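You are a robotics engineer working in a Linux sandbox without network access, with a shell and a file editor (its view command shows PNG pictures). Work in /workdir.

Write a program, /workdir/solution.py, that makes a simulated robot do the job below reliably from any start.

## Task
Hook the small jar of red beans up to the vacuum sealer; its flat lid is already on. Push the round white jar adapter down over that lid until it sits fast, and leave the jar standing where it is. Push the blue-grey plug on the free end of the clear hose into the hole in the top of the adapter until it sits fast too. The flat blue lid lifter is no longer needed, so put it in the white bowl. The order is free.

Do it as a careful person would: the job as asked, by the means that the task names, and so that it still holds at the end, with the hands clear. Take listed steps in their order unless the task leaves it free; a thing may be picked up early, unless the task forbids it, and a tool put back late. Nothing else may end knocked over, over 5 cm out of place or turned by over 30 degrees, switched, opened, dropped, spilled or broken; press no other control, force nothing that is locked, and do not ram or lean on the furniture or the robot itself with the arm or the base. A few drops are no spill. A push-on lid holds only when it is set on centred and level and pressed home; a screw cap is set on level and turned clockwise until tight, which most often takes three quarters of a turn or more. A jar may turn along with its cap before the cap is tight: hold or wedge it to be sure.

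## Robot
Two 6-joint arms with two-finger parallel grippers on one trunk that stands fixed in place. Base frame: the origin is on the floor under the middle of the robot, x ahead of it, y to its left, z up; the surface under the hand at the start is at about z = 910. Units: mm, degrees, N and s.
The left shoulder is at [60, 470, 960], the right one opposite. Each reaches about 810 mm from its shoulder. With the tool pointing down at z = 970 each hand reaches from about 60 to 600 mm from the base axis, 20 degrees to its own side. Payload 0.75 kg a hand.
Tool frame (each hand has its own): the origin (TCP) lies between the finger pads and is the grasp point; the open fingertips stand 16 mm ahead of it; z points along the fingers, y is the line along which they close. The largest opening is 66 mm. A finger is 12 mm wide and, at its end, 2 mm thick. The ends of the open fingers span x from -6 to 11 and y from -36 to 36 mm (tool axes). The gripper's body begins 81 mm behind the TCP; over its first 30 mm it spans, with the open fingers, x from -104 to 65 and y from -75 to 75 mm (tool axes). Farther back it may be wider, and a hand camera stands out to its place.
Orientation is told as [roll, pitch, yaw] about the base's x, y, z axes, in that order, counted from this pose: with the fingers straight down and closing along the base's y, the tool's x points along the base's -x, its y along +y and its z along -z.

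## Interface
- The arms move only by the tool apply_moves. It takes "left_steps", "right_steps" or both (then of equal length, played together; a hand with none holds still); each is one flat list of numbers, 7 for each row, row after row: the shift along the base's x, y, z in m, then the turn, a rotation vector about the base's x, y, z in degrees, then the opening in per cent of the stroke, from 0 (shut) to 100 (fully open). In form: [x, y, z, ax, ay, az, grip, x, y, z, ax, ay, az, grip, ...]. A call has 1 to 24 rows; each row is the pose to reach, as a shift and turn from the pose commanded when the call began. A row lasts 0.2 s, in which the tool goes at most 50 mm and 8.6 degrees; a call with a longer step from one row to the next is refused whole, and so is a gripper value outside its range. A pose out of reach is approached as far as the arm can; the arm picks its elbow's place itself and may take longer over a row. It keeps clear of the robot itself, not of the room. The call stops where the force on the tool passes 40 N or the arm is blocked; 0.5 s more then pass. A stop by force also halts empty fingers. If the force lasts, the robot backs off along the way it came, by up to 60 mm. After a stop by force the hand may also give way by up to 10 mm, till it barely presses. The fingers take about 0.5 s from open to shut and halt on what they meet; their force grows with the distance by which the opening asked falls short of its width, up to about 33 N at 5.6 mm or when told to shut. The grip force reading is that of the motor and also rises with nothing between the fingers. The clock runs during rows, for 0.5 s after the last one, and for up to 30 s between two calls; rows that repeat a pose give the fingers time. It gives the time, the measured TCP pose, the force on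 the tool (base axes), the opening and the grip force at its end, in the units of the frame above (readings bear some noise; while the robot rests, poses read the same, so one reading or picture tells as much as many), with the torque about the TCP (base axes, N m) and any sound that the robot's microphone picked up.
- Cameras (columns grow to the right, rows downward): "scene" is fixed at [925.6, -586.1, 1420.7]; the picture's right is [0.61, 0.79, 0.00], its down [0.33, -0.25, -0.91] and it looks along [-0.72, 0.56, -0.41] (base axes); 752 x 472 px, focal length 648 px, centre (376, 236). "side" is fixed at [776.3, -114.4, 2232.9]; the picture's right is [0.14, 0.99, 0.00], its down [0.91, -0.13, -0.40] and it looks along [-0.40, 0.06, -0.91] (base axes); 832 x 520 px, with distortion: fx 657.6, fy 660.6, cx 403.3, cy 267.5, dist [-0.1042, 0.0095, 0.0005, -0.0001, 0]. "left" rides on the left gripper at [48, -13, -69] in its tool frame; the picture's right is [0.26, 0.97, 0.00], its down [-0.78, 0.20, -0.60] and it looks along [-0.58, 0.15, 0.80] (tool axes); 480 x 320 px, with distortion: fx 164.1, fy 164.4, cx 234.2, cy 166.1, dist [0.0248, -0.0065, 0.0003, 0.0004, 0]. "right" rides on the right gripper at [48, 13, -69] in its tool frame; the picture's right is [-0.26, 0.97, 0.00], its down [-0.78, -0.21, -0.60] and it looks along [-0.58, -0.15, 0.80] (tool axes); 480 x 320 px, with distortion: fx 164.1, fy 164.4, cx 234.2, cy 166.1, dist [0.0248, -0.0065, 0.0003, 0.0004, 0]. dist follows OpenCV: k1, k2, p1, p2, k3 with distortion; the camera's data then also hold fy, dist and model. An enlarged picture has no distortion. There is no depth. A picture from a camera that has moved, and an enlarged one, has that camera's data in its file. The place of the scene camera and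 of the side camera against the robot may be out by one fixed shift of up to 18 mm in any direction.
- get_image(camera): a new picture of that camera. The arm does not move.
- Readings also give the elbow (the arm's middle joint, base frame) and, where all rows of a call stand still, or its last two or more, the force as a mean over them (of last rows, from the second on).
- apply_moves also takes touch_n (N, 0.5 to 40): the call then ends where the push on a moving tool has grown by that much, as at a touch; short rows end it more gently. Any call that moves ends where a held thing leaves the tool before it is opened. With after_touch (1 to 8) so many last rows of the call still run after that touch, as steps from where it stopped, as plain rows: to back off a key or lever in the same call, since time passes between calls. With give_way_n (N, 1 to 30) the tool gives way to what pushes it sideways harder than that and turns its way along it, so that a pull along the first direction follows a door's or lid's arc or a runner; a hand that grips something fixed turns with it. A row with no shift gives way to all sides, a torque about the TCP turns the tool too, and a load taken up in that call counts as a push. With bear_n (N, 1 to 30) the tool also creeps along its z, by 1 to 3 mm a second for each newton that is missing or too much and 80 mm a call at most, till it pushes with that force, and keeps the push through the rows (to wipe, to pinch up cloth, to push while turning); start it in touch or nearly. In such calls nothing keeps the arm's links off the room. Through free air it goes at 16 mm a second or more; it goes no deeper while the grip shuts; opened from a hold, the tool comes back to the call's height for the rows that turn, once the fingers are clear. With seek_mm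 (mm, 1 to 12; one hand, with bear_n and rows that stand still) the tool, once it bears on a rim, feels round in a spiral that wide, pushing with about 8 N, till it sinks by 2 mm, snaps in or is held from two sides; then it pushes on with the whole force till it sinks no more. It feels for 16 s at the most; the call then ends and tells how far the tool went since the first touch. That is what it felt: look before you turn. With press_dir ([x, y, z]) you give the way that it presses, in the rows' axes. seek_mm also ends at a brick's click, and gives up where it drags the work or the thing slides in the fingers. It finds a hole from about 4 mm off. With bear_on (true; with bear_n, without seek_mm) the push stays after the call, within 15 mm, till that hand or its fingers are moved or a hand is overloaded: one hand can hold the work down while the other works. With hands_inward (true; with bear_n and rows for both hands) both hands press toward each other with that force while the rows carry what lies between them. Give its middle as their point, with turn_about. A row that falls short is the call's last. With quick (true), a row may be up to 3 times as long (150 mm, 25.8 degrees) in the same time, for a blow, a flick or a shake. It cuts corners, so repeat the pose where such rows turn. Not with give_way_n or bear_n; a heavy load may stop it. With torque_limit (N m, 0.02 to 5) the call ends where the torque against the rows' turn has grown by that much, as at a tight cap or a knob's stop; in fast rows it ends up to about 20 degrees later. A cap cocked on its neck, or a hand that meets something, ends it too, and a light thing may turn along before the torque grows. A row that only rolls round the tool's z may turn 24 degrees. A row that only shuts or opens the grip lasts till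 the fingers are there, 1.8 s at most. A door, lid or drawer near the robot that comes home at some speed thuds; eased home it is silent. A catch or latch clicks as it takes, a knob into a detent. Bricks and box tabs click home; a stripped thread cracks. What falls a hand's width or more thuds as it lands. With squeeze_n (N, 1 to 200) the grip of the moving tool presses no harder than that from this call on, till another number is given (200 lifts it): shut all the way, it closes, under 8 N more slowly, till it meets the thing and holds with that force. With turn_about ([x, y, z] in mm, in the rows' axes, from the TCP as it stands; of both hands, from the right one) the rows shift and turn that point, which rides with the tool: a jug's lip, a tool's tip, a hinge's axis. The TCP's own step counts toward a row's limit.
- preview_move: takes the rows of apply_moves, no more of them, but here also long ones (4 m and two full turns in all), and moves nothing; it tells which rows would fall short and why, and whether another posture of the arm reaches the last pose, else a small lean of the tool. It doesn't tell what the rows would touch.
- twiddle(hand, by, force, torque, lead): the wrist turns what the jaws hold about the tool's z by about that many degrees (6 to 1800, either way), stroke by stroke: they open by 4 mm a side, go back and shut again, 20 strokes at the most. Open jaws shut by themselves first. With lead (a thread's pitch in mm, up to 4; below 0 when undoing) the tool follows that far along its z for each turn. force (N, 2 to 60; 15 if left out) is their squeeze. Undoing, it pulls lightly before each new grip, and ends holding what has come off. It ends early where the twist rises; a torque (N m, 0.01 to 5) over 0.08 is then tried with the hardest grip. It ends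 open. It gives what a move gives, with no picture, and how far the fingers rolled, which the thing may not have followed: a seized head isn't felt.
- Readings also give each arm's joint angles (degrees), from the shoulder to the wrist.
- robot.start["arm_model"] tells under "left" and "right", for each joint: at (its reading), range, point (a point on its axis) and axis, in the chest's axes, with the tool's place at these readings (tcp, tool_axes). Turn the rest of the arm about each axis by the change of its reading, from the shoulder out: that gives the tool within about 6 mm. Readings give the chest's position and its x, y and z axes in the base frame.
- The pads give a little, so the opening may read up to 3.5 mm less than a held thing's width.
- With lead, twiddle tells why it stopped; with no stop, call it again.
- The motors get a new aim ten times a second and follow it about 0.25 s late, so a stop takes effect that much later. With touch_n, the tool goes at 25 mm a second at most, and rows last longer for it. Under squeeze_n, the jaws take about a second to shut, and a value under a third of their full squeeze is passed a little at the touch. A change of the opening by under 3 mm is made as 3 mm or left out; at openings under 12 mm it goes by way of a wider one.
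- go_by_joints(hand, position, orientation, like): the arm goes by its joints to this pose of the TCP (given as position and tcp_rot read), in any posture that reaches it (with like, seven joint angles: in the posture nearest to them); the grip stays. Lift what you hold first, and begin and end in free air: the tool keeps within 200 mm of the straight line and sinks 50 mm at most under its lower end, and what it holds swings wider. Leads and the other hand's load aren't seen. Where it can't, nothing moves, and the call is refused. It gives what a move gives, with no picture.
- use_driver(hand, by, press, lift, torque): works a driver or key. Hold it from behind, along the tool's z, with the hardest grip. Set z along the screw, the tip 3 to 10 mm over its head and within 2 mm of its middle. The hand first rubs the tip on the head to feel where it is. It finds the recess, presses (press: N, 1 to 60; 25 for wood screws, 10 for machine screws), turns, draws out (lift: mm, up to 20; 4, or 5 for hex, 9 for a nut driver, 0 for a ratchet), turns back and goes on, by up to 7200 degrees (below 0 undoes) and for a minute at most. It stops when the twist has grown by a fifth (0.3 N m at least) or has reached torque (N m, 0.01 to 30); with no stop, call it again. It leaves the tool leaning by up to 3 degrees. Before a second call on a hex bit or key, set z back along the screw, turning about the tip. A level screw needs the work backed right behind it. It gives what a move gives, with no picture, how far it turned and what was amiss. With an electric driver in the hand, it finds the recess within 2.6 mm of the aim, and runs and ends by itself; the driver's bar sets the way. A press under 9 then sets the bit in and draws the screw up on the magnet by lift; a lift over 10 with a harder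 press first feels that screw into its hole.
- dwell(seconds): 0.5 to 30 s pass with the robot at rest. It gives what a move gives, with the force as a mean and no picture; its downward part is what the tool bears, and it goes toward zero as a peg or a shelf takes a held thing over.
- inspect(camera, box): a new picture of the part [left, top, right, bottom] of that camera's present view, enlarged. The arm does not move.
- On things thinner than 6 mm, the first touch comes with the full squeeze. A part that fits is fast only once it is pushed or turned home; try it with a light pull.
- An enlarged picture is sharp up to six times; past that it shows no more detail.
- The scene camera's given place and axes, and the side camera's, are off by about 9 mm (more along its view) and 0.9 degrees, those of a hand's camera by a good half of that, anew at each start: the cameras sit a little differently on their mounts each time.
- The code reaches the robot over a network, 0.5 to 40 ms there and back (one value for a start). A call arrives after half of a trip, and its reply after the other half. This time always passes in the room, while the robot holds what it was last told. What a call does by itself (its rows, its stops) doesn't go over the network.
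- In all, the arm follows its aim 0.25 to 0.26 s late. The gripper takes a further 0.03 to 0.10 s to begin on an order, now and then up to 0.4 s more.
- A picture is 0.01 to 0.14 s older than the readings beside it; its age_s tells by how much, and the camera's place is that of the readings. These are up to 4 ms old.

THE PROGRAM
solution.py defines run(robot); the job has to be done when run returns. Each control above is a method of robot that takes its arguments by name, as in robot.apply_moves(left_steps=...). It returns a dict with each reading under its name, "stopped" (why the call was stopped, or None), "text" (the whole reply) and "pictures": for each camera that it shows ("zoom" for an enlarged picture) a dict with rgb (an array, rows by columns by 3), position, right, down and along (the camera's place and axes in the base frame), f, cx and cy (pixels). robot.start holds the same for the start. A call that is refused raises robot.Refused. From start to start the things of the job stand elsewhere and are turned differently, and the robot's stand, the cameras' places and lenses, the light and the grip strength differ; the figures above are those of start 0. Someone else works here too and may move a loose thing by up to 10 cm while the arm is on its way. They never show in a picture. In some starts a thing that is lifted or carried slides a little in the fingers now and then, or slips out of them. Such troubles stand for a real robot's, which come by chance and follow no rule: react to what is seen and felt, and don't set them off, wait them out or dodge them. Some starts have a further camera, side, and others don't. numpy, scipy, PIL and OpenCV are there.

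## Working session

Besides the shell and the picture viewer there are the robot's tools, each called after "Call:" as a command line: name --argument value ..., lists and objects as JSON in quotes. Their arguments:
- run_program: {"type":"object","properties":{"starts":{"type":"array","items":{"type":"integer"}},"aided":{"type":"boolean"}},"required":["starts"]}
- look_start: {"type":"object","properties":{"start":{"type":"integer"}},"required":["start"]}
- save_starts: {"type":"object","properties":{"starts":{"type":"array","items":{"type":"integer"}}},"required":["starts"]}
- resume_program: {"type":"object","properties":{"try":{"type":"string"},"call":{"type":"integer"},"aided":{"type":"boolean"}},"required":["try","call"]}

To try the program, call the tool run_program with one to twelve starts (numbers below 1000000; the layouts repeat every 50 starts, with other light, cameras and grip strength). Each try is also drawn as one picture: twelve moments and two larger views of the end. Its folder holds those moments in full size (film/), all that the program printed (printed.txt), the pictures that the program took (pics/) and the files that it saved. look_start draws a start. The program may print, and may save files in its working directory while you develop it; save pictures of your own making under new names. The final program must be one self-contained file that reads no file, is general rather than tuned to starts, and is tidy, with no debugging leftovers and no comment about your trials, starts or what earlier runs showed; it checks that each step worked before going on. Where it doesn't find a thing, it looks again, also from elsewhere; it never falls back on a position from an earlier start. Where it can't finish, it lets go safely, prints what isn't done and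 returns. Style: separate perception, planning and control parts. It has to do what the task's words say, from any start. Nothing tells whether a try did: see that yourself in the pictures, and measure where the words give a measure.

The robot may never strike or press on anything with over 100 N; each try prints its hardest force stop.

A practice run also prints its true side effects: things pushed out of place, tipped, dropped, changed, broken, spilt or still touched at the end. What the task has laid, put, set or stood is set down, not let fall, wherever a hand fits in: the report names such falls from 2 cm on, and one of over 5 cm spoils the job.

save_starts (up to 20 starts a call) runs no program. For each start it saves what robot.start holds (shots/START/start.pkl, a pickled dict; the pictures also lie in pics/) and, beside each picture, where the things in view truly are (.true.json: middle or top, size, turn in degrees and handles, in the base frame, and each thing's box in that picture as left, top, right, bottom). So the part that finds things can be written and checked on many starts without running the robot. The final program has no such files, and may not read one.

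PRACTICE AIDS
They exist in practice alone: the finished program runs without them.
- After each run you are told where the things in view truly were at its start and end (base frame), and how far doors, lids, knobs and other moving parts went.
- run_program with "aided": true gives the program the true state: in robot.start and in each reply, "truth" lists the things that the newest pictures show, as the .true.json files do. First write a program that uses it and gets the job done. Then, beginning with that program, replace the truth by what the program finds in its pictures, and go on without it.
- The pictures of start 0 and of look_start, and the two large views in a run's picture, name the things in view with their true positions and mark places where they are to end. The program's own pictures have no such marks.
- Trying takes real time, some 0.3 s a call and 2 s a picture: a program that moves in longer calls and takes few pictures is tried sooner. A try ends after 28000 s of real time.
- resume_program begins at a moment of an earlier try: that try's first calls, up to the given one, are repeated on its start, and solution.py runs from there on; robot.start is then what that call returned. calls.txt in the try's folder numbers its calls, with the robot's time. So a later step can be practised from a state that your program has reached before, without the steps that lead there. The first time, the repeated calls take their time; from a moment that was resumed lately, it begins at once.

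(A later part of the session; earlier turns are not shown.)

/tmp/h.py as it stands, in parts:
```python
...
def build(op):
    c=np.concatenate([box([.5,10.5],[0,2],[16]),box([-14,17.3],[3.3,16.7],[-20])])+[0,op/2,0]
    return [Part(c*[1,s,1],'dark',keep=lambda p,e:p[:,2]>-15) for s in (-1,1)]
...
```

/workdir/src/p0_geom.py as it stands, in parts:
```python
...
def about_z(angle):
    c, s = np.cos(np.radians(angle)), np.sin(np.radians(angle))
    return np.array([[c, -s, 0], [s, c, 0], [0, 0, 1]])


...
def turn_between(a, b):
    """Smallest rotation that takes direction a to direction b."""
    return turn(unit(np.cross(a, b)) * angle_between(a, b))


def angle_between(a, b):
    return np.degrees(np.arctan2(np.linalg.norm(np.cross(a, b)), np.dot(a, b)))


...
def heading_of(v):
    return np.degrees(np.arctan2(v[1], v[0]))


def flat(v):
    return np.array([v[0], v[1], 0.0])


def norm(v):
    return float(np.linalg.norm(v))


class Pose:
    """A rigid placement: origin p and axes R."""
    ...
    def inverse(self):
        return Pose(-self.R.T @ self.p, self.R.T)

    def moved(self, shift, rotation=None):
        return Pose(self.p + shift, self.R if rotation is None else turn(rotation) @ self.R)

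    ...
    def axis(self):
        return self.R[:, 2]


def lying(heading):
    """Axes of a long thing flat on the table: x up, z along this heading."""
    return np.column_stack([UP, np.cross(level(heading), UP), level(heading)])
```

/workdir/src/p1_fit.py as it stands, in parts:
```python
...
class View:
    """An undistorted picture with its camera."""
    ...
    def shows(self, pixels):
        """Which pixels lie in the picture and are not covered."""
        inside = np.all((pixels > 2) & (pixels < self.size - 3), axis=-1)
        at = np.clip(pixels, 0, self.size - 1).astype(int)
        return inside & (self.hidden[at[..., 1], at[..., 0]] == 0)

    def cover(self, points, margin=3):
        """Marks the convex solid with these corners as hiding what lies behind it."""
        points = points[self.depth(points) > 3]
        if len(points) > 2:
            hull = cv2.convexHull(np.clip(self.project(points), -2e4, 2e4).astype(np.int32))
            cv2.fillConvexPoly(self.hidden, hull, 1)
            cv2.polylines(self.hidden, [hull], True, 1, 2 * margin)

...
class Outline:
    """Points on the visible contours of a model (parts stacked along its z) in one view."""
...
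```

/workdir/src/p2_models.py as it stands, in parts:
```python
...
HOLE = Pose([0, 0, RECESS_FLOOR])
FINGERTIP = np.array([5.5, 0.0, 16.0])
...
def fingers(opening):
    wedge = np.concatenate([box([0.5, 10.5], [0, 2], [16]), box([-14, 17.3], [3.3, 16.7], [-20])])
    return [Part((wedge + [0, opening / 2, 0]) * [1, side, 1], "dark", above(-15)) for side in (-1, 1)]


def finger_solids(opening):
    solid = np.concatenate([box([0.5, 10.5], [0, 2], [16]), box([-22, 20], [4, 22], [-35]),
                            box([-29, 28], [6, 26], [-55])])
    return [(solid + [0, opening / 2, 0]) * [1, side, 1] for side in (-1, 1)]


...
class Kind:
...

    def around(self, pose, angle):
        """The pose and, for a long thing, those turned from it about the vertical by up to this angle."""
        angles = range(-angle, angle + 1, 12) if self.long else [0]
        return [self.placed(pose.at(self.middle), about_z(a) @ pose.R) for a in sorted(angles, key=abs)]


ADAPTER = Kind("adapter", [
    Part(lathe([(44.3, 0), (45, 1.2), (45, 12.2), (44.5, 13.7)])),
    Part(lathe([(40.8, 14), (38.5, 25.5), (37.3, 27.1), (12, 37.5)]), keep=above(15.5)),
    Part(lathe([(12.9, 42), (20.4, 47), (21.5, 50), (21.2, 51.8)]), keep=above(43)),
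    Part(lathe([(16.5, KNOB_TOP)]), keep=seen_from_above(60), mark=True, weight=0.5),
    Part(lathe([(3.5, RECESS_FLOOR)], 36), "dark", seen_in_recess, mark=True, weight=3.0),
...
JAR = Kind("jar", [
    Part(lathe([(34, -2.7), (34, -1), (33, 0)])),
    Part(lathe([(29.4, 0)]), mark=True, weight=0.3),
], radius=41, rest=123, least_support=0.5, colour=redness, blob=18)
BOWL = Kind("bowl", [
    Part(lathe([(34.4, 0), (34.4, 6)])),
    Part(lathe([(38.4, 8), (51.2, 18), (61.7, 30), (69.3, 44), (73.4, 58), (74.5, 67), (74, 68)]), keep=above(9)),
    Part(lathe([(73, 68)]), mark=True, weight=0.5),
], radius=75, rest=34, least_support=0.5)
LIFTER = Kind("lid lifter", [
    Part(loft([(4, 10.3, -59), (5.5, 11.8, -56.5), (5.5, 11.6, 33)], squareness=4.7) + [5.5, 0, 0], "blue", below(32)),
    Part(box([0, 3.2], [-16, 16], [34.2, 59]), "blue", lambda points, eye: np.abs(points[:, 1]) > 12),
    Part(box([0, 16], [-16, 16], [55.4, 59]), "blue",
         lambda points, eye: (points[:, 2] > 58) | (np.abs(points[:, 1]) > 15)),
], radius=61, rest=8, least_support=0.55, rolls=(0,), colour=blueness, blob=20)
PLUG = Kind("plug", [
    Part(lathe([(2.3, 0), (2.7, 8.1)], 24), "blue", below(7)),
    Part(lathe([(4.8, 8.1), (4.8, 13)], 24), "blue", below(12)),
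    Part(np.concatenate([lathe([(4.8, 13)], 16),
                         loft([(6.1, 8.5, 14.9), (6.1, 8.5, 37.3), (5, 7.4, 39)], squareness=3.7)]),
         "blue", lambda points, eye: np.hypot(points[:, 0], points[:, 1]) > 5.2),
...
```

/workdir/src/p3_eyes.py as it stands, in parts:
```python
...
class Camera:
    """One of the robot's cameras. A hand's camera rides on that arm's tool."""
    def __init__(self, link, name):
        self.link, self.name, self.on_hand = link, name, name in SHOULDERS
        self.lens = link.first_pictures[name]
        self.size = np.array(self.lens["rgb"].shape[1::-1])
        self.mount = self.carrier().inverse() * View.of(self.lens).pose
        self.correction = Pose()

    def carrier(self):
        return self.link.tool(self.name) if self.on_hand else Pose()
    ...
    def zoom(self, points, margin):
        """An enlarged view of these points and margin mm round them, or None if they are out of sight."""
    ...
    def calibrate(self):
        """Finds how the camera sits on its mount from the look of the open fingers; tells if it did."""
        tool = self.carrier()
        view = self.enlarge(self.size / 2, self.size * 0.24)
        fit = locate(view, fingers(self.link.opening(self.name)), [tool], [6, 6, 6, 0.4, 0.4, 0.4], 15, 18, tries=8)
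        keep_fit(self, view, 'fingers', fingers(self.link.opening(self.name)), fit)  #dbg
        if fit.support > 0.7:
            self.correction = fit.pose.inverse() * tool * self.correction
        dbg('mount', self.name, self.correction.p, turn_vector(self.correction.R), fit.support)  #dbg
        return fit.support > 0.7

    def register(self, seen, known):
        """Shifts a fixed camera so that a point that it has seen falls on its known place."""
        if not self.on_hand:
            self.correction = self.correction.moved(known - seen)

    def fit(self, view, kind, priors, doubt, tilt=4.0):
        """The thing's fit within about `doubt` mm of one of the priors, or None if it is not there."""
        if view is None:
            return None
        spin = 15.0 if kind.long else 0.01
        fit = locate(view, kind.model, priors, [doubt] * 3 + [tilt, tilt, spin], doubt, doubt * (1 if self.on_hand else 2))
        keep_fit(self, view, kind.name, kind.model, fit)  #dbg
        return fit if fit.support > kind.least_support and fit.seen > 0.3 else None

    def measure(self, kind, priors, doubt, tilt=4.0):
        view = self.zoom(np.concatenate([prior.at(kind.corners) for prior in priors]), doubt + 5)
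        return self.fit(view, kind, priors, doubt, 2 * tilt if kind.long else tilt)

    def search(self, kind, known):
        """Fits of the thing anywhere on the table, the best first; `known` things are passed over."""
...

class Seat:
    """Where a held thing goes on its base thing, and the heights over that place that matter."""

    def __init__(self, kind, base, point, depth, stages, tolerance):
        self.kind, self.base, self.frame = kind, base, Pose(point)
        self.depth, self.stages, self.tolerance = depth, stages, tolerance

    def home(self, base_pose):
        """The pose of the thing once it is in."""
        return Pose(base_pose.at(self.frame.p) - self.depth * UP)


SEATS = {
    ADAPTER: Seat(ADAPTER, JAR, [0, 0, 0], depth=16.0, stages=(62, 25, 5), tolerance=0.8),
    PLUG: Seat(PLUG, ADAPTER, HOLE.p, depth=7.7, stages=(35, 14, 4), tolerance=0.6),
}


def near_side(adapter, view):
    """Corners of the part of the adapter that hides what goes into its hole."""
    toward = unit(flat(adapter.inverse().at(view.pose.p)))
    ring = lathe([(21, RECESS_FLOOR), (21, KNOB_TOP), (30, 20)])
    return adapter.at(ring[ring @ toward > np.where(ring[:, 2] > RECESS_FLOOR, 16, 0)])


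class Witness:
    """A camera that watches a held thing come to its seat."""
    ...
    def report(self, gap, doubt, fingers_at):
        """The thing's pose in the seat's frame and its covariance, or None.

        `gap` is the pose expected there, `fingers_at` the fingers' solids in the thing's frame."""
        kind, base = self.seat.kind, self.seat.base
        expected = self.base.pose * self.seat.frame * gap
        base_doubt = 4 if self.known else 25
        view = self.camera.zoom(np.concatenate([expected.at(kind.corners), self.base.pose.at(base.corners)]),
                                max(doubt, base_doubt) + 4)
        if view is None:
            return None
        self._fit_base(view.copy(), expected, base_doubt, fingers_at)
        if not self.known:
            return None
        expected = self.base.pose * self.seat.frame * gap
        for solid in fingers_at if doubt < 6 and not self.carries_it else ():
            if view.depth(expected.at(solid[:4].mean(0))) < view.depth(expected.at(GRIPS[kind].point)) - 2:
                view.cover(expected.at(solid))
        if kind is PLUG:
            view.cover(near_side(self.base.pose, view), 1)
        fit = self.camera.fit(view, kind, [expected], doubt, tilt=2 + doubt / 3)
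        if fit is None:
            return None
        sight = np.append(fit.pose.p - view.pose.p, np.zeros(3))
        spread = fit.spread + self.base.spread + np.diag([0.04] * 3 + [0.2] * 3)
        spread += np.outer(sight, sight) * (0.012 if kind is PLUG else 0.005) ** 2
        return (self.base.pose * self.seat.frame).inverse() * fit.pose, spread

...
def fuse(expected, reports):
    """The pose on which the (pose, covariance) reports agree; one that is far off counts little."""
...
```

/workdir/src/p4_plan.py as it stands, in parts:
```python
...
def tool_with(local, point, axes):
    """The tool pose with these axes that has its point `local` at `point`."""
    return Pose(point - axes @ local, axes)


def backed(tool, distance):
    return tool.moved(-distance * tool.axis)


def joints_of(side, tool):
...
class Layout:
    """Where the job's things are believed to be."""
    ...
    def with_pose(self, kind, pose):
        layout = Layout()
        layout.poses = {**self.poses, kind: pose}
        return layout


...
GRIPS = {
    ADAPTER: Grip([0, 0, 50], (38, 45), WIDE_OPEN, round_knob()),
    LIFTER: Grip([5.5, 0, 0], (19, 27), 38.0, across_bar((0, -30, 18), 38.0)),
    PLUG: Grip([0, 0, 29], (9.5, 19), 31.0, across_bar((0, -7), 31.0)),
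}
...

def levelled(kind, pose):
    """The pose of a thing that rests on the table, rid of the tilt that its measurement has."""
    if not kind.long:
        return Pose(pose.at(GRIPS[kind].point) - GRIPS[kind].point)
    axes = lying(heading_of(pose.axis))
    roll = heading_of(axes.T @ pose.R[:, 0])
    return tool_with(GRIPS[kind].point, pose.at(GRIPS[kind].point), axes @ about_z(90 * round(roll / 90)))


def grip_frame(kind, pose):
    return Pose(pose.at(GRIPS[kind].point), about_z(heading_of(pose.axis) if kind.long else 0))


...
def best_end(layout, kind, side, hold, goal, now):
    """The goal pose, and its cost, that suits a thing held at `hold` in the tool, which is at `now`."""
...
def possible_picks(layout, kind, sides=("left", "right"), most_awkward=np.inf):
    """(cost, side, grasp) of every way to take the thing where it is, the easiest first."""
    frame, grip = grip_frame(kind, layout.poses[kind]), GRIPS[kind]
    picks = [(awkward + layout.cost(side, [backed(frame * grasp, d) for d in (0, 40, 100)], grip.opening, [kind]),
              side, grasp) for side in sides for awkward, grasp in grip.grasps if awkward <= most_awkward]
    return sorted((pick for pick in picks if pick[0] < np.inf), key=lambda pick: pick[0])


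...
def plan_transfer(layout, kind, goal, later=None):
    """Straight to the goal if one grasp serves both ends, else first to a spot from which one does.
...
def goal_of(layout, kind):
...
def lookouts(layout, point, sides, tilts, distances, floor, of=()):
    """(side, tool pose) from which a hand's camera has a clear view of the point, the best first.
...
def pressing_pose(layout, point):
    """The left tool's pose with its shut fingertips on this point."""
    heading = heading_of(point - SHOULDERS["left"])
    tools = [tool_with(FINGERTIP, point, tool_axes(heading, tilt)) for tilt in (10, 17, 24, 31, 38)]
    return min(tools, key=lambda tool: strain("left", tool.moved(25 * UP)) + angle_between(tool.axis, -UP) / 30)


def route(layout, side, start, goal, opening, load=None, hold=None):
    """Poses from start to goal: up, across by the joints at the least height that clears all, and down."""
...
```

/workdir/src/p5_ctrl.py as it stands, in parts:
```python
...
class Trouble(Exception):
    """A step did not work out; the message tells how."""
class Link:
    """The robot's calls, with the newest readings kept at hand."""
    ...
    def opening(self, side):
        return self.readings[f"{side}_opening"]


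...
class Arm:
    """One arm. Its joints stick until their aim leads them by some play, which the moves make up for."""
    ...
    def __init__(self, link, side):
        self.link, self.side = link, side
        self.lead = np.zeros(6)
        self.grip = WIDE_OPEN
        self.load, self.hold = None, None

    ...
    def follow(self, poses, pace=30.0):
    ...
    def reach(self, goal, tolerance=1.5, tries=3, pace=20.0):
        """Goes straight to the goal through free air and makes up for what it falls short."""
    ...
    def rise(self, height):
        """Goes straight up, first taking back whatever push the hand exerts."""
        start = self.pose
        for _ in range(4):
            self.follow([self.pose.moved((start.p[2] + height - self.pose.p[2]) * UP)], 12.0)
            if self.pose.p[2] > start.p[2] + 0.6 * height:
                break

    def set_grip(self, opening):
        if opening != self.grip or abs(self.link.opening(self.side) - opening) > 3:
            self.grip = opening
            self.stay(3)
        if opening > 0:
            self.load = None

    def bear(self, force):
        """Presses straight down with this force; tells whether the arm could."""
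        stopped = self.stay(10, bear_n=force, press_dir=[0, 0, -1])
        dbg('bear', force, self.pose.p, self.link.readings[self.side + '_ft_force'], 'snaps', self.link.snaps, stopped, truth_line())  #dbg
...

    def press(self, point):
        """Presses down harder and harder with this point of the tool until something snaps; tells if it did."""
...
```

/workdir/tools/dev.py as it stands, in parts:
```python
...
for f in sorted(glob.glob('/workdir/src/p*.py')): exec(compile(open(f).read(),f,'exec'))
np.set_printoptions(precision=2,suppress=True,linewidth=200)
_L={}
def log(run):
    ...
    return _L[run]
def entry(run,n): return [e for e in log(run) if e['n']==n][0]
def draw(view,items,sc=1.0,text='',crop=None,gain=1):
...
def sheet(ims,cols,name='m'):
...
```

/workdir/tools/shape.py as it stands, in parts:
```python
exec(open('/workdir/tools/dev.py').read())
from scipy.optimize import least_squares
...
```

```bash
cd /workdir && python - <<'E'
p='/workdir/src/p3_eyes.py'; s=open(p).read()
a=s.index('    def register('); b=s.index('    def fit(')
s=s[:a]+s[b:]
s=s.replace('''        self.correction = Pose()

    def carrier''','''        self.correction, self.calibrated = Pose(), False

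    def carrier''')
s=s.replace('''open fingers; tells if it did."""''','''open fingers."""''')
s=s.replace('''            self.correction = fit.pose.inverse() * tool * self.correction
''','''            self.correction, self.calibrated = fit.pose.inverse() * tool, True
''')
s=s.replace('''        return fit.support > 0.7
''','')
a=s.index('class Seat:'); b=s.index('def near_side')
s=s[:a]+'''class Seat:
    """Where a held thing goes on its base thing, and how deep it then sits.

    It is lined up at each of the heights `stages`, then lowered through the heights `entry`."""

    def __init__(self, kind, base, point, depth, stages, entry, tolerance):
        self.kind, self.base, self.frame, self.depth = kind, base, Pose(point), depth
        self.stages, self.entry, self.tolerance = stages, entry, tolerance

    def home(self, base_pose):
        """The pose of the thing once it is in."""
        return Pose(base_pose.at(self.frame.p) - self.depth * UP)


SEATS = {
    ADAPTER: Seat(ADAPTER, JAR, [0, 0, 0], 16.0, stages=(62, 22, 6), entry=(1, -5, -12, -18), tolerance=0.8),
    PLUG: Seat(PLUG, ADAPTER, HOLE.p, 7.7, stages=(35, 14, 4), entry=(1.5, -1, -3.5), tolerance=0.6),
}


'''+s[b:]
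s=s.replace("base_doubt = 4 if self.known else 25","base_doubt = 4 if self.known else 30")
open(p,'w').write(s)
E
cat >> src/p5_ctrl.py <<'E'


class Guide:
    """Steers the thing that an arm holds into its seat by what the witnesses see."""

    def __init__(self, arm, seat, base_pose, cameras):
        self.arm, self.seat = arm, seat
        self.witnesses = [Witness(camera, seat, base_pose) for camera in cameras]
        self.place = Pose(base_pose.at(seat.frame.p))
        self.doubt = 20.0

    def gap(self):
        """The thing's pose in the seat's frame, carried on from the last look by the arm's readings."""
        return self.place.inverse() * self.arm.pose * self.arm.hold

    def watch(self):
        expected = self.gap()
        fingers_at = [self.arm.hold.inverse().at(solid) for solid in finger_solids(self.arm.link.opening(self.arm.side))]
        for doubt in (self.doubt, 25.0):
            reports = [witness.report(expected, doubt, fingers_at) for witness in self.witnesses]
            dbg_reports(self, expected, reports)  #dbg
            reports = [report for report in reports if report]
            if reports:
                break
        else:
            raise Trouble(f"the {self.seat.kind.name} and the {self.seat.base.name} were not both seen")
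        gap = fuse(expected, [*reports, (expected, np.eye(6) * (doubt / 2) ** 2)])
        point = GRIPS[self.seat.kind].point
        held = tool_with(point, (self.arm.pose * self.arm.hold).at(point), gap.R)
        self.arm.hold, self.place = self.arm.pose.inverse() * held, Pose(held.p - gap.p)
        self.doubt = 4.0 if norm(gap.p - expected.p) < 4 else 8.0
        dbg_gap(self, gap)  #dbg
        return gap

    def lined_up(self, tolerance):
        gap = self.gap()
        return norm(flat(gap.p)) < tolerance and angle_between(gap.axis, UP) < 1.0 + tolerance

    def move(self, height):
        gap = self.gap()
        tilted = angle_between(gap.axis, UP) > 0.8 and height > 2
        axes = turn_between(gap.axis, UP) @ gap.R if tilted else gap.R
        self.arm.follow([self.place * Pose(height * UP, axes) * self.arm.hold.inverse()], 8.0)
        dbg('   move', height, self.gap().p, '%.1f' % angle_between(self.gap().axis, UP))  #dbg

    def line_up(self, height):
        tolerance = self.seat.tolerance + (height - self.seat.stages[-1]) / 12
        for _ in range(4):
            for _ in range(4):
                self.move(height)
                if self.lined_up(tolerance / 2) and abs(self.gap().p[2] - height) < 2 + tolerance:
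                    break
            self.watch()
            if self.lined_up(tolerance):
                break

    def enter(self):
        """Lowers the thing step by step; tells whether it went in."""
        for height in self.seat.entry:
            self.move(height)
            gap = self.watch()
            if gap.p[2] > height + 6 or norm(flat(gap.p)) > 3 * self.seat.tolerance:
                return False
        return gap.p[2] < 0.7 * self.seat.entry[-1] + 1.5

    def bring_in(self):
        self.watch()
        for height in self.seat.stages:
            self.line_up(height)
        for _ in range(4):
            if self.enter():
                return
            self.arm.rise(self.seat.stages[-1] + 3 - self.gap().p[2])
            self.watch()
            self.line_up(self.seat.stages[-1])
        raise Trouble(f"the {self.seat.kind.name} did not go into its seat")
E
cat > src/p6_job.py <<'E'


# ---------------------------------------------------------------------- the job

THINGS = (BOWL, ADAPTER, LIFTER, JAR, PLUG)
SEARCH_SPOTS = (("left", 450, 280), ("left", 350, 120), ("left", 540, 100), ("right", 380, -60),
                ("right", 530, -130), ("right", 350, -270))


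class Job:
    def __init__(self, robot):
        self.link = Link(robot)
        self.arms = {side: Arm(self.link, side) for side in SHOULDERS}
        self.cameras = {name: Camera(self.link, name) for name in self.link.first_pictures}
        self.layout = Layout()
        self.loose = list(THINGS)

    # Moving about

    def travel(self, arm, goal):
        way = route(self.layout, arm.side, arm.pose, goal, arm.grip, arm.load, arm.hold)
        if way is None:
            raise Trouble(f"the {arm.side} hand has no free way")
        arm.follow(way)

    def park(self, *sides):
        for side in sides:
            if norm(self.arms[side].pose.p - home(side).p) > 30:
                self.travel(self.arms[side], home(side))

    def use(self, side):
        """This arm, with the other one out of its way."""
        self.park(*(other for other in SHOULDERS if other != side))
        return self.arms[side]

    def look_from(self, arm, tool):
        arm.set_grip(WIDE_OPEN)
        self.travel(arm, tool)
        camera = self.cameras[arm.side]
        if not camera.calibrated:
            camera.calibrate()
        return camera

    # Finding things

    def survey(self, kinds):
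        """Places these things roughly by the scene camera, then exactly by a hand's camera."""
        self.park(*SHOULDERS)
        for kind in kinds:
            self.layout.poses.pop(kind, None)
        for kind in kinds:
            for pose in self.candidates(self.cameras["scene"], kind)[:1]:
                self.layout.poses[kind] = pose
                dbg_pose('glimpse', kind, pose)  #dbg
        for kind in kinds:
            if kind not in self.layout.poses or not self.check(kind):
                self.find(kind)

    def candidates(self, camera, kind):
        poses = [kind.grounded(fit.pose) for fit in camera.search(kind, self.layout.poses)]
        return [pose for pose in poses if self.layout.gap(flat(pose.at(kind.middle))[None], [kind]) > 3]

    def check(self, kind):
        """Measures the thing anew from a hand near where it is believed to be; tells if it is there."""
        pose = self.layout.poses[kind]
        views = lookouts(self.layout, pose.at(kind.middle), SHOULDERS, (25, 10, 40), (190, 250, 310), OVER_ALL, [kind])
        for side, tool in views[:1] + views[5:6]:
            fit = self.look_from(self.use(side), tool).measure(kind, kind.around(pose, 24), 35)
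            if fit and fit.seen > 0.6:
                self.layout.poses[kind] = levelled(kind, fit.pose)
                dbg_pose('check ' + side, kind, fit.pose, fit)  #dbg
                return True
        return False

    def viewpoints(self):
        """The fixed cameras, then the hands' cameras from one place after another."""
        for camera in self.cameras.values():
            if not camera.on_hand:
                self.park(*SHOULDERS)
                yield camera
        for side, x, y in SEARCH_SPOTS:
            for _, tool in lookouts(self.layout, np.array([x, y, TABLE]), [side], (25, 40, 10), (360, 320), OVER_ALL,
                                    THINGS)[:1]:
                yield self.look_from(self.use(side), tool)

    def find(self, kind):
        for camera in self.viewpoints():
            for pose in self.candidates(camera, kind):
                self.layout.poses[kind] = pose
                if self.check(kind):
                    return
            self.layout.poses.pop(kind, None)
        raise Trouble(f"the {kind.name} was not found")

    # Taking and setting down

    def take(self, kind, transfer):
        """Closes in on the thing by sight and grips it; tells False if it is not where it was planned for."""
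        arm, grip, planned = self.use(transfer.side), GRIPS[kind], self.layout.poses[kind]

        def aim(standoff):
            return backed(grip_frame(kind, self.layout.poses[kind]) * transfer.grasp, standoff)

        dbg('take', kind.name, transfer.side, 'final', transfer.final, 'cost %.1f' % transfer.cost, joints_of(arm.side, aim(0)).round())  #dbg
        arm.set_grip(grip.opening)
        self.travel(arm, aim(STANDOFFS[0]))
        for standoff, doubt in zip(STANDOFFS, (25, 10, 5)):
            for _ in range(3):
                arm.reach(aim(standoff), 1.0 + standoff / 15)
                pose = self.layout.poses[kind]
                fit = self.cameras[arm.side].measure(kind, kind.around(pose, 12 * (doubt > 20)), doubt)
                if fit is None or kind.strayed(planned, fit.pose):
                    arm.follow([backed(arm.pose, STANDOFFS[0] - standoff)])
                    return False
                self.layout.poses[kind] = levelled(kind, fit.pose)
                dbg_pose('standoff %d' % standoff, kind, fit.pose, fit)  #dbg
                if norm(arm.pose.p - aim(standoff).p) < 2.5 + standoff / 5:
                    break
        arm.reach(aim(0), 1.2, tries=2, pace=6.0)
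        dbg('miss', arm.pose.inverse().at(aim(0).p))  #dbg
        pose = self.layout.poses[kind]
        arm.set_grip(0)
        dbg('width', self.link.opening(arm.side))  #dbg
        if not grip.widths[0] < self.link.opening(arm.side) < grip.widths[1]:
            arm.set_grip(grip.opening)
            arm.follow([aim(STANDOFFS[0])])
            raise Trouble(f"the fingers missed the {kind.name}")
        hold = arm.pose.inverse() * pose
        arm.load, arm.hold, arm.origin = kind, hold.moved([0, -hold.at(grip.point)[1], 0]), pose
        arm.rise(30)
        return True

    def let_go(self, arm):
        kind = arm.load
        self.layout.poses[kind] = arm.pose * arm.hold
        arm.set_grip(GRIPS[kind].opening)
        arm.follow([backed(arm.pose, 30), backed(arm.pose, 60).moved(20 * UP)], 12.0)

    def set_down(self, arm, pose):
        tool = pose * arm.hold.inverse()
        self.travel(arm, tool.moved(35 * UP))
        arm.reach(tool.moved(10 * UP), 2.0)
        arm.follow([tool.moved(-2 * UP)], 4.0)
        self.let_go(arm)

    def fetch(self, kind, later=None):
        """Takes the thing in a grasp that serves its goal, first moving it to a handier spot if need be.

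        With `later`, the layout in which it will be needed, it is only made ready for that."""
        for _ in range(6):
            future = later and later.with_pose(kind, self.layout.poses[kind])
            transfer = plan_transfer(self.layout, kind, goal_of(future or self.layout, kind), future)
            if transfer is None:
                raise Trouble(f"there is no room to take the {kind.name}")
            if later and transfer.final:
                return None
            if not self.take(kind, transfer):
                dbg('not where planned')  #dbg
                self.survey(self.loose)
            elif transfer.final:
                return self.arms[transfer.side]
            else:
                self.set_down(self.arms[transfer.side], transfer.end)
                if not self.check(kind):
                    self.find(kind)
        raise Trouble(f"the {kind.name} could not be taken")

    def carry(self, arm, height):
        """Brings the load to this height over its goal; gives its pose at the goal."""
        end, _ = best_end(self.layout, arm.load, arm.side, arm.hold, goal_of(self.layout, arm.load), arm.pose)
        if end is None:
            raise Trouble(f"the {arm.load.name} cannot be brought to its place in this grasp")
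        self.travel(arm, end.moved(height * UP) * arm.hold.inverse())
        dbg('carried', arm.load.name, joints_of(arm.side, arm.pose).round())  #dbg
        return end

    def guide(self, arm):
        """Brings the load over its seat and the right hand's camera to watch, and steers the load in."""
        seat = SEATS[arm.load]
        self.carry(arm, seat.stages[0] + (seat.depth if arm.load is ADAPTER else 0))
        base = self.layout.poses[seat.base]
        views = lookouts(self.layout, base.at(seat.frame.p), ["right"], (52, 60, 44, 68), range(250, 500, 30),
                         TABLE + 120, THINGS)
        cameras = [self.look_from(self.arms[side], tool) for side, tool in views[:1]] + [self.cameras["scene"]]
        guide = Guide(arm, seat, base, cameras + [self.cameras[arm.side]] * (arm.load is PLUG))
        guide.bring_in()
        return guide

    # The steps

    def ready_plug(self):
        """Moves the plug now if the adapter, once on the jar, would be in the way of taking it."""
        self.fetch(PLUG, self.layout.with_pose(ADAPTER, SEATS[ADAPTER].home(self.layout.poses[JAR])))

    def stow_lifter(self):
        arm = self.fetch(LIFTER)
        camera = self.cameras[arm.side]
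        end = self.carry(arm, 75)
        for height, doubt in ((75, 25), (35, 10)):
            arm.reach(end.moved(height * UP) * arm.hold.inverse(), 3.0)
            bowl = self.layout.poses[BOWL]
            view = camera.zoom(bowl.at(BOWL.corners), doubt)
            view.cover((arm.pose * arm.hold).at(LIFTER.corners), 8)
            fit = camera.fit(view, BOWL, [bowl], doubt)
            if fit is None:
                raise Trouble("the bowl was not seen under the lid lifter")
            dbg_pose('bowl', BOWL, fit.pose, fit)  #dbg
            self.layout.poses[BOWL] = Pose(fit.pose.at([0, 0, BOWL_REST]) - BOWL_REST * UP)
            end = Pose(self.layout.poses[BOWL].p + BOWL_REST * UP, end.R)
        arm.reach(end.moved(12 * UP) * arm.hold.inverse(), 2.0)
        arm.follow([end.moved(-2 * UP) * arm.hold.inverse()], 4.0)
        dbg_look(self, 'lifter lowered')  #dbg
        self.let_go(arm)
        self.loose.remove(LIFTER)
        dbg_look(self, 'lifter released')  #dbg

    def fit_adapter(self):
        arm = self.fetch(ADAPTER)
        snaps = self.link.snaps
        self.guide(arm)
        self.let_go(arm)
        dbg_look(self, 'adapter released')  #dbg
        arm.set_grip(0)
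        for height, doubt in ((45, 15), (14, 6)):
            adapter = self.layout.poses[ADAPTER]
            arm.reach(pressing_pose(self.layout, adapter.at(HOLE.p) + height * UP), 2.0)
            fit = self.cameras[arm.side].measure(ADAPTER, [adapter], doubt)
            if fit is None:
                raise Trouble("the adapter was not seen on the jar")
            dbg_pose('press look', ADAPTER, fit.pose, fit)  #dbg
            self.layout.poses[ADAPTER] = levelled(ADAPTER, fit.pose)
        hole = self.layout.poses[ADAPTER].at(HOLE.p)
        arm.reach(pressing_pose(self.layout, hole + 7 * UP), 1.2)
        arm.follow([pressing_pose(self.layout, hole)], 4.0)
        arm.press(FINGERTIP)
        arm.rise(60)
        dbg_look(self, 'adapter pressed')  #dbg
        if self.link.snaps == snaps:
            raise Trouble("the adapter did not snap onto the lid")
        self.loose.remove(ADAPTER)
        self.loose.remove(JAR)

    def fit_plug(self):
        arm = self.fetch(PLUG)
        snaps = self.link.snaps
        guide = self.guide(arm)
        if self.link.snaps == snaps:
            arm.press(arm.hold.p)
        arm.bear(2)
        gap = guide.watch()
        if self.link.snaps == snaps and gap.p[2] > 1.5 - SEATS[PLUG].depth:
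            raise Trouble("the plug did not snap into the hole")
        self.let_go(arm)
        self.loose.remove(PLUG)

    def recover(self):
        """Sets down what is still held, and clears the hands."""
        for arm in self.arms.values():
            arm.rise(40)
            if arm.load and self.link.opening(arm.side) > GRIPS[arm.load].widths[0] / 2:
                self.set_down(self.use(arm.side), arm.origin)
            arm.set_grip(WIDE_OPEN)
        self.park(*SHOULDERS)

    def attempt(self, step, tries=3):
        for attempt in range(tries):
            try:
                if attempt:
                    self.recover()
                    self.survey(self.loose)
                step()
                return True
            except Trouble as trouble:
                print(f"{step.__name__}: {trouble}")
                dbg('TROUBLE', trouble)  #dbg
        return False

    def do(self):
        self.survey(THINGS)
        self.attempt(self.ready_plug)
        seated = self.layout.with_pose(ADAPTER, SEATS[ADAPTER].home(self.layout.poses[JAR]))
        now, later = (min([pick[0] for pick in possible_picks(layout, LIFTER)], default=99)
                      for layout in (self.layout, seated))
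        for step in (self.fit_adapter, self.stow_lifter) if later < now - 0.2 else (self.stow_lifter, self.fit_adapter):
            self.attempt(step, 2)
        if ADAPTER not in self.loose:
            self.attempt(self.fit_plug, 2)
        self.park(*SHOULDERS)
        print("not done:", [kind.name for kind in self.loose if kind in GRIPS])


def run(robot):
    Job(robot).do()
E
cat > src/z_dev.py <<'E'


# ---- development tail
import pickle, time, traceback
np.set_printoptions(precision=1, suppress=True, linewidth=220)
NAMES = {JAR: 'sealed bean jar', ADAPTER: 'jar sealer adapter', BOWL: 'used dish', LIFTER: 'lid lifter', PLUG: 'grey hose plug'}
class Dev:
    n = 0; truth = {}; log = []; fits = []; st = {}; t = 0; lines = []
class Proxy:
    def __init__(s, robot):
        s._r = robot; s.start = robot.start; s.Refused = robot.Refused; s._take(robot.start)
    def _take(s, r):
        for t in r.get('truth', []):
            if 'centre' in t: Dev.truth[t['name']] = t
        Dev.st.update({k: v for k, v in r.items() if k.startswith(('left_', 'right_'))}); Dev.t = r.get('time_s', Dev.t)
    def __getattr__(s, name):
        def call(**kw):
            r = getattr(s._r, name)(**kw); Dev.n += 1; s._take(r)
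            Dev.log.append(dict(n=Dev.n, name=name, tag='', kw=kw, r=r, st=dict(Dev.st), truth=dict(Dev.truth)))
            for l in r['text'].split('\n'):
                if l.startswith(('heard', 'stopped')): dbg('>>', l[:200])
            return r
        return call
def dbg(*a): Dev.lines.append(' '.join(str(x) for x in ('%3d %4.0fs' % (Dev.n, Dev.t), *a)))
def keep_fit(cam, view, name, model, fit):
    Dev.fits.append(dict(n=Dev.n, cam=cam.name, kind=name, pose=(fit.pose.p, fit.pose.R), support=fit.support, seen=fit.seen,
                         view=(view.pose.p, view.pose.R), hidden=np.packbits(view.hidden), opening=Dev.st.get(cam.name + '_opening')))
def true_centre(kind):
    t = Dev.truth.get(NAMES[kind]); return None if t is None else np.array(t['centre']) + [0, 0, 62 * (kind is JAR)]
def truth_line():
    return ' '.join('%s%s t%s' % (k.name[:2], np.array(Dev.truth[NAMES[k]]['centre']).astype(int), Dev.truth[NAMES[k]].get('tilt')) for k in (JAR, ADAPTER, PLUG, LIFTER, BOWL) if NAMES[k] in Dev.truth)
def dbg_pose(tag, kind, pose, fit=None):
    c = true_centre(kind)
    dbg(tag, kind.name, pose.at(kind.middle), 'err', None if c is None else pose.at(kind.middle) - c,
        ('head %.0f pitch %.0f roll %.0f' % (heading_of(pose.axis), 90 - angle_between(pose.axis, UP), heading_of(lying(heading_of(pose.axis)).T @ pose.R[:, 0])) if kind.long else 'tilt %.1f' % angle_between(pose.axis, UP)),
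        '' if fit is None else 'sup %.2f seen %.2f' % (fit.support, fit.seen))
def dbg_reports(g, expected, reports):
    for w, r in zip(g.witnesses, reports):
        f = [x for x in Dev.fits[-8:] if x['cam'] == w.camera.name][-2:]
        dbg('      ', w.camera.name, None if r is None else '%s ax %s sd %s' % (r[0].p, np.degrees(r[0].axis[:2]), np.sqrt(np.diag(r[1]))[:3]), ' '.join('%s %.2f/%.2f' % (x['kind'], x['support'], x['seen']) for x in f))
def dbg_gap(g, gap):
    a, b = true_centre(g.seat.kind), true_centre(g.seat.base)
    dbg('   GAP', gap.p, 'ax', np.degrees(gap.axis[:2]), 'true', None if a is None or b is None else a - b - gap.R @ g.seat.kind.middle + g.seat.base.middle - g.seat.frame.p,
        'tilt', Dev.truth.get(NAMES[g.seat.kind], {}).get('tilt'), 'F', Dev.st['left_ft_force'], 'op', Dev.st['left_opening'])
def dbg_look(job, tag):
    if Dev.truth: job.link.call('get_image', camera='side' if 'side' in job.cameras else 'scene'); dbg(tag, truth_line())
_run = run
def run(robot):
    t0 = time.process_time()
    try: _run(Proxy(robot))
    except Exception: Dev.lines.append(traceback.format_exc()); print(traceback.format_exc()[-600:])
    finally:
        dbg('END cpu %.0f' % (time.process_time() - t0)); print(Dev.lines[-1])
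        open('dbg.txt', 'w').write('\n'.join(Dev.lines) + '\n'); pickle.dump(Dev.log, open('log.pkl', 'wb')); pickle.dump(Dev.fits, open('fits.pkl', 'wb'))
E
cat > mk.sh <<'E'
#!/bin/sh
# mk.sh dev | final
cd /workdir
if [ "$1" = final ]; then cat src/p*.py | grep -v '#dbg$' > solution.py; else cat src/p*.py src/z_dev.py > solution.py; fi
python -c "import ast;ast.parse(open('solution.py').read())" && wc -l solution.py
E
chmod +x mk.sh
python - <<'E'
p='/workdir/src/p2_models.py'; s=open(p).read()
s=s.replace('''    def around(self''','''    def grounded(self, pose):
        return pose.moved((TABLE + self.rest - pose.at(self.middle)[2]) * UP)

    def strayed(self, pose, other):
        """Whether the thing lies quite differently in these two poses."""
        return norm(pose.at(self.middle) - other.at(self.middle)) > 25 or angle_between(pose.axis, other.axis) > 20

    def around(self''')
open(p,'w').write(s)
p='/workdir/src/p5_ctrl.py'; s=open(p).read()
s=s.replace("self.load, self.hold = None, None","self.load, self.hold, self.origin = None, None, None")
open(p,'w').write(s)
p='/workdir/tools/dev.py'; s=open(p).read()
s=s.replace("np.set_printoptions","def dbg(*a): pass\nkeep_fit=dbg_pose=dbg_look=dbg\nnp.set_printoptions",1)
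open(p,'w').write(s)
E
./mk.sh dev
```

```text
1608 solution.py
```

Call:
run_program --starts '[31,0]' --aided true

```text
start 31: the program ran to its end; ended at 31 s after 24 calls; force stops 0; side effects: none; picture: runs/016_start31/film.png
truly, at the start (base frame, mm): sealed bean jar middle [375.0, 202.0, 971.0], turned -18.0 degrees; jar sealer adapter middle [367.0, 71.0, 936.0], turned 9.0 degrees; lid lifter middle [434.0, -36.0, 919.0], turned 163.0 degrees; used dish top [440.0, -229.0, 918.0], turned -34.0 degrees; sealed bean jar lid middle [375.0, 202.0, 1032.0], turned -88.0 degrees; grey hose plug middle [442.0, 339.0, 916.0], turned -78.0 degrees; used dish middle [440.0, -229.0, 944.0], turned -34.0 degrees; spare jar lid middle [545.0, -385.0, 912.0], turned -50.0 degrees; empty pint jar middle [590.0, -600.0, 971.0], turned -80.0 degrees; bent used jar lid middle [525.0, -678.0, 914.0], turned 110.0 degrees; clear hose middle [609.0, 290.0, 956.0]; top right unit drawer middle [457.0, -455.0, 781.0], slid to 0.0 (shut 0.0, open 475.0)
truly, at the end (base frame, mm): sealed bean jar middle [375.0, 202.0, 971.0], turned -18.0 degrees; jar sealer adapter middle [367.0, 71.0, 936.0], turned 9.0 degrees; lid lifter middle [434.0, -36.0, 919.0], turned 163.0 degrees; used dish top [440.0, -229.0, 918.0], turned -34.0 degrees; used dish middle [440.0, -229.0, 944.0], turned -34.0 degrees; spare jar lid middle [545.0, -385.0, 912.0], turned -50.0 degrees; sealed bean jar lid middle [375.0, 202.0, 1032.0], turned -88.0 degrees; grey hose plug middle [442.0, 339.0, 916.0], turned -78.0 degrees; top right unit drawer middle [457.0, -455.0, 781.0], slid to 0.0 (shut 0.0, open 475.0); spoon middle [690.0, -300.0, 919.0], turned -70.0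 degrees; clear hose middle [609.0, 290.0, 956.0]; sealer lock lever middle [722.0, -82.0, 952.0], turned to 0.0 degrees (shut 0.0, open 75.0); empty pint jar middle [590.0, -600.0, 971.0], turned -80.0 degrees; screw band middle [685.0, 472.0, 919.0], turned -90.0 degrees
truly, parts that move: top right unit drawer slides from 0 (shut) to 475 (open) mm: 0 at the start, 0 to 0 on the way, 0 at the end; sealer lock lever turns from 0 (shut) to 75 (open) degrees: 0 at the start, 0 to 0 on the way, 0 at the end
File "solution.py", line 1540, in do
    self.survey(THINGS)
    ~~~~~~~~~~~^^^^^^^^
  File "solution.py", line 1317, in survey
    if kind not in self.layout.poses or not self.check(kind):
                                            ~~~~~~~~~~^^^^^^
  File "solution.py", line 1331, in check
    self.layout.poses[kind] = levelled(kind, fit.pose)
                              ~~~~~~~~^^^^^^^^^^^^^^^^
  File "solution.py", line 883, in levelled
    return Pose(pose.at(GRIPS[kind].point) - GRIPS[kind].point)
                        ~~~~~^^^^^^
KeyError: <<run_path>.Kind object at 0x7f2bd72fbd90>

 24   31s END cpu 23

start 0: the program ran to its end; ended at 20 s after 22 calls; force stops 0; side effects: none; picture: runs/016_start0/film.png
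truly, at the start (base frame, mm): sealed bean jar middle [339.0, 194.0, 971.0], turned 20.0 degrees; jar sealer adapter middle [466.0, -4.0, 936.0], turned -3.0 degrees; lid lifter middle [291.0, 25.0, 919.0], turned -163.0 degrees; used dish top [373.0, -207.0, 918.0], turned 115.0 degrees; sealed bean jar lid middle [339.0, 194.0, 1032.0], turned -49.0 degrees; grey hose plug middle [442.0, 339.0, 916.0], turned -78.0 degrees; used dish middle [373.0, -207.0, 944.0], turned 115.0 degrees; spare jar lid middle [545.0, -385.0, 912.0], turned -50.0 degrees; empty pint jar middle [590.0, -600.0, 971.0], turned -80.0 degrees; clear hose middle [609.0, 290.0, 956.0]; bent used jar lid middle [525.0, -678.0, 914.0], turned 110.0 degrees; top right unit drawer middle [457.0, -455.0, 781.0], slid to 0.0 (shut 0.0, open 475.0)
truly, at the end (base frame, mm): sealed bean jar middle [339.0, 194.0, 971.0], turned 20.0 degrees; jar sealer adapter middle [466.0, -4.0, 936.0], turned -3.0 degrees; lid lifter middle [291.0, 25.0, 919.0], turned -163.0 degrees; used dish top [373.0, -207.0, 918.0], turned 115.0 degrees; used dish middle [373.0, -207.0, 944.0], turned 115.0 degrees; sealed bean jar lid middle [339.0, 194.0, 1032.0], turned -49.0 degrees; grey hose plug middle [442.0, 339.0, 916.0], turned -78.0 degrees; spare jar lid middle [545.0, -385.0, 912.0], turned -50.0 degrees; clear hose middle [609.0, 290.0, 956.0]; spoon middle [690.0, -300.0, 919.0], turned -70.0 degrees; screw band middle [685.0, 472.0, 919.0], turned -90.0 degrees; flat jar lid middle [685.0, 472.0, 912.0], turned 70.0 degrees
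truly, parts that move: top right unit drawer slides from 0 (shut) to 475 (open) mm: 0 at the start, 0 to 0 on the way, 0 at the end
File "solution.py", line 1540, in do
    self.survey(THINGS)
    ~~~~~~~~~~~^^^^^^^^
  File "solution.py", line 1317, in survey
    if kind not in self.layout.poses or not self.check(kind):
                                            ~~~~~~~~~~^^^^^^
  File "solution.py", line 1331, in check
    self.layout.poses[kind] = levelled(kind, fit.pose)
                              ~~~~~~~~^^^^^^^^^^^^^^^^
  File "solution.py", line 883, in levelled
    return Pose(pose.at(GRIPS[kind].point) - GRIPS[kind].point)
                        ~~~~~^^^^^^
KeyError: <<run_path>.Kind object at 0x7f6f66143d90>

 22   20s END cpu 13
```

```bash
cd /workdir && cat runs/016_start31/dbg.txt | head -20; cat runs/016_start0/dbg.txt | head -12; python - <<'E'
p='/workdir/src/p4_plan.py'; s=open(p).read()
a=s.index('def levelled'); b=s.index('def grip_frame')
s=s[:a]+'''def levelled(kind, pose):
    """The pose of a thing at rest, rid of the tilt that its measurement has."""
    point = GRIPS[kind].point if kind in GRIPS else kind.middle
    axes = np.eye(3)
    if kind.long:
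        axes = lying(heading_of(pose.axis))
        axes = axes @ about_z(90 * round(heading_of(axes.T @ pose.R[:, 0]) / 90))
    return tool_with(point, pose.at(point), axes)


'''+s[b:]
open(p,'w').write(s)
E
./mk.sh dev
cat > tools/gf.py <<'E'
# gf.py RUN cols calls... : fits drawn on their pictures
exec(open('/workdir/tools/dev.py').read())
K={k.name:k for k in (JAR,ADAPTER,BOWL,LIFTER,PLUG)}
def fits(run): return pickle.load(open(glob.glob(f'/workdir/runs/{run}*/fits.pkl')[0],'rb'))
def view_of(run,f):
    v=View.of(entry(run,f['n'])['r']['pictures']['zoom']); v.pose=Pose(*f['view'])
    v.hidden=np.unpackbits(f['hidden'])[:v.hidden.size].reshape(v.hidden.shape); return v
def model_of(f): return K[f['kind']].model if f['kind'] in K else fingers(f['opening'])
def tile(run,n,W):
    F=[f for f in fits(run) if f['n']==n]
    if not F:
        p=list(entry(run,n)['r']['pictures'].values())[0]; v=View.of(p); return draw(v,[],W/v.size[0],'%s %d'%(run,n))
    v=view_of(run,F[-1]); sc=W/v.size[0]; im=draw(v,[],sc,'%s %d %s '%(run[-3:],n,F[0]['cam'])+' '.join('%s %.2f/%.2f'%(f['kind'][:4],f['support'],f['seen']) for f in F),gain=1.15)
    for f,col in zip(F[::-1],((0,0,255),(255,80,0),(255,0,255),(0,255,255))):
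        w=view_of(run,f); o=Outline(w,model_of(f),Pose(*f['pose']),spacing=7/sc)
        for p,s in zip(o.pixels,w.shows(o.pixels)):
            q=(p+.5)*sc-.5
            if abs(q).max()<5000: cv2.circle(im,(int(q[0]*16),int(q[1]*16)),13,col if s else (0,200,0),-1,cv2.LINE_AA,4)
    return im
if __name__=='__main__':
    run=sys.argv[1]; cols=int(sys.argv[2]); W=min(1760//cols,750); ims=[]
    for a in sys.argv[3:]:
        if ':' in a: run,a=a.split(':')
        if '-' in a:
            lo,hi=map(int,a.split('-')); ns=[e['n'] for e in log(run) if lo<=e['n']<=hi and e['r'].get('pictures')]
        else: ns=[int(a)]
        ims+=[tile(run,n,W) for n in ns]
    sheet(ims,cols)
E
python tools/gf.py 016_start31 5 1-24
```

```text
  5    4s glimpse bowl [ 414.9 -219.6  944. ] err [-25.1   9.4   0. ] tilt 0.5 
  9    4s glimpse adapter [341.  79. 936.] err [-26.   8.   0.] tilt 0.9 
 13    4s glimpse lid lifter [394.1 -17.1 918. ] err [-39.9  18.9  -1. ] head 164 pitch 2 roll 1 
 17    4s glimpse jar [ 344.8  214.8 1033. ] err [-30.2  12.8   0. ] tilt 0.6 
 21    4s glimpse plug [416.9 341.7 916. ] err [-25.1   2.7   0. ] head -81 pitch 1 roll 1 
 23   31s mount right [-2.5 -5.1  9.1] [-0.4  0.6  0.2] 0.7574013214832106
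Traceback (most recent call last):
  File "solution.py", line 1604, in run
    try: _run(Proxy(robot))
         ~~~~^^^^^^^^^^^^^^
  File "solution.py", line 1554, in run
    Job(robot).do()
    ~~~~~~~~~~~~~^^
  File "solution.py", line 1540, in do
    self.survey(THINGS)
    ~~~~~~~~~~~^^^^^^^^
  File "solution.py", line 1317, in survey
    if kind not in self.layout.poses or not self.check(kind):
                                            ~~~~~~~~~~^^^^^^
  File "solution.py", line 1331, in check
  5    4s glimpse bowl [ 362.4 -214.2  944. ] err [-10.6  -7.2   0. ] tilt 0.4 
Traceback (most recent call last):
  File "solution.py", line 1604, in run
    try: _run(Proxy(robot))
         ~~~~^^^^^^^^^^^^^^
  File "solution.py", line 1554, in run
    Job(robot).do()
1609 solution.py
```

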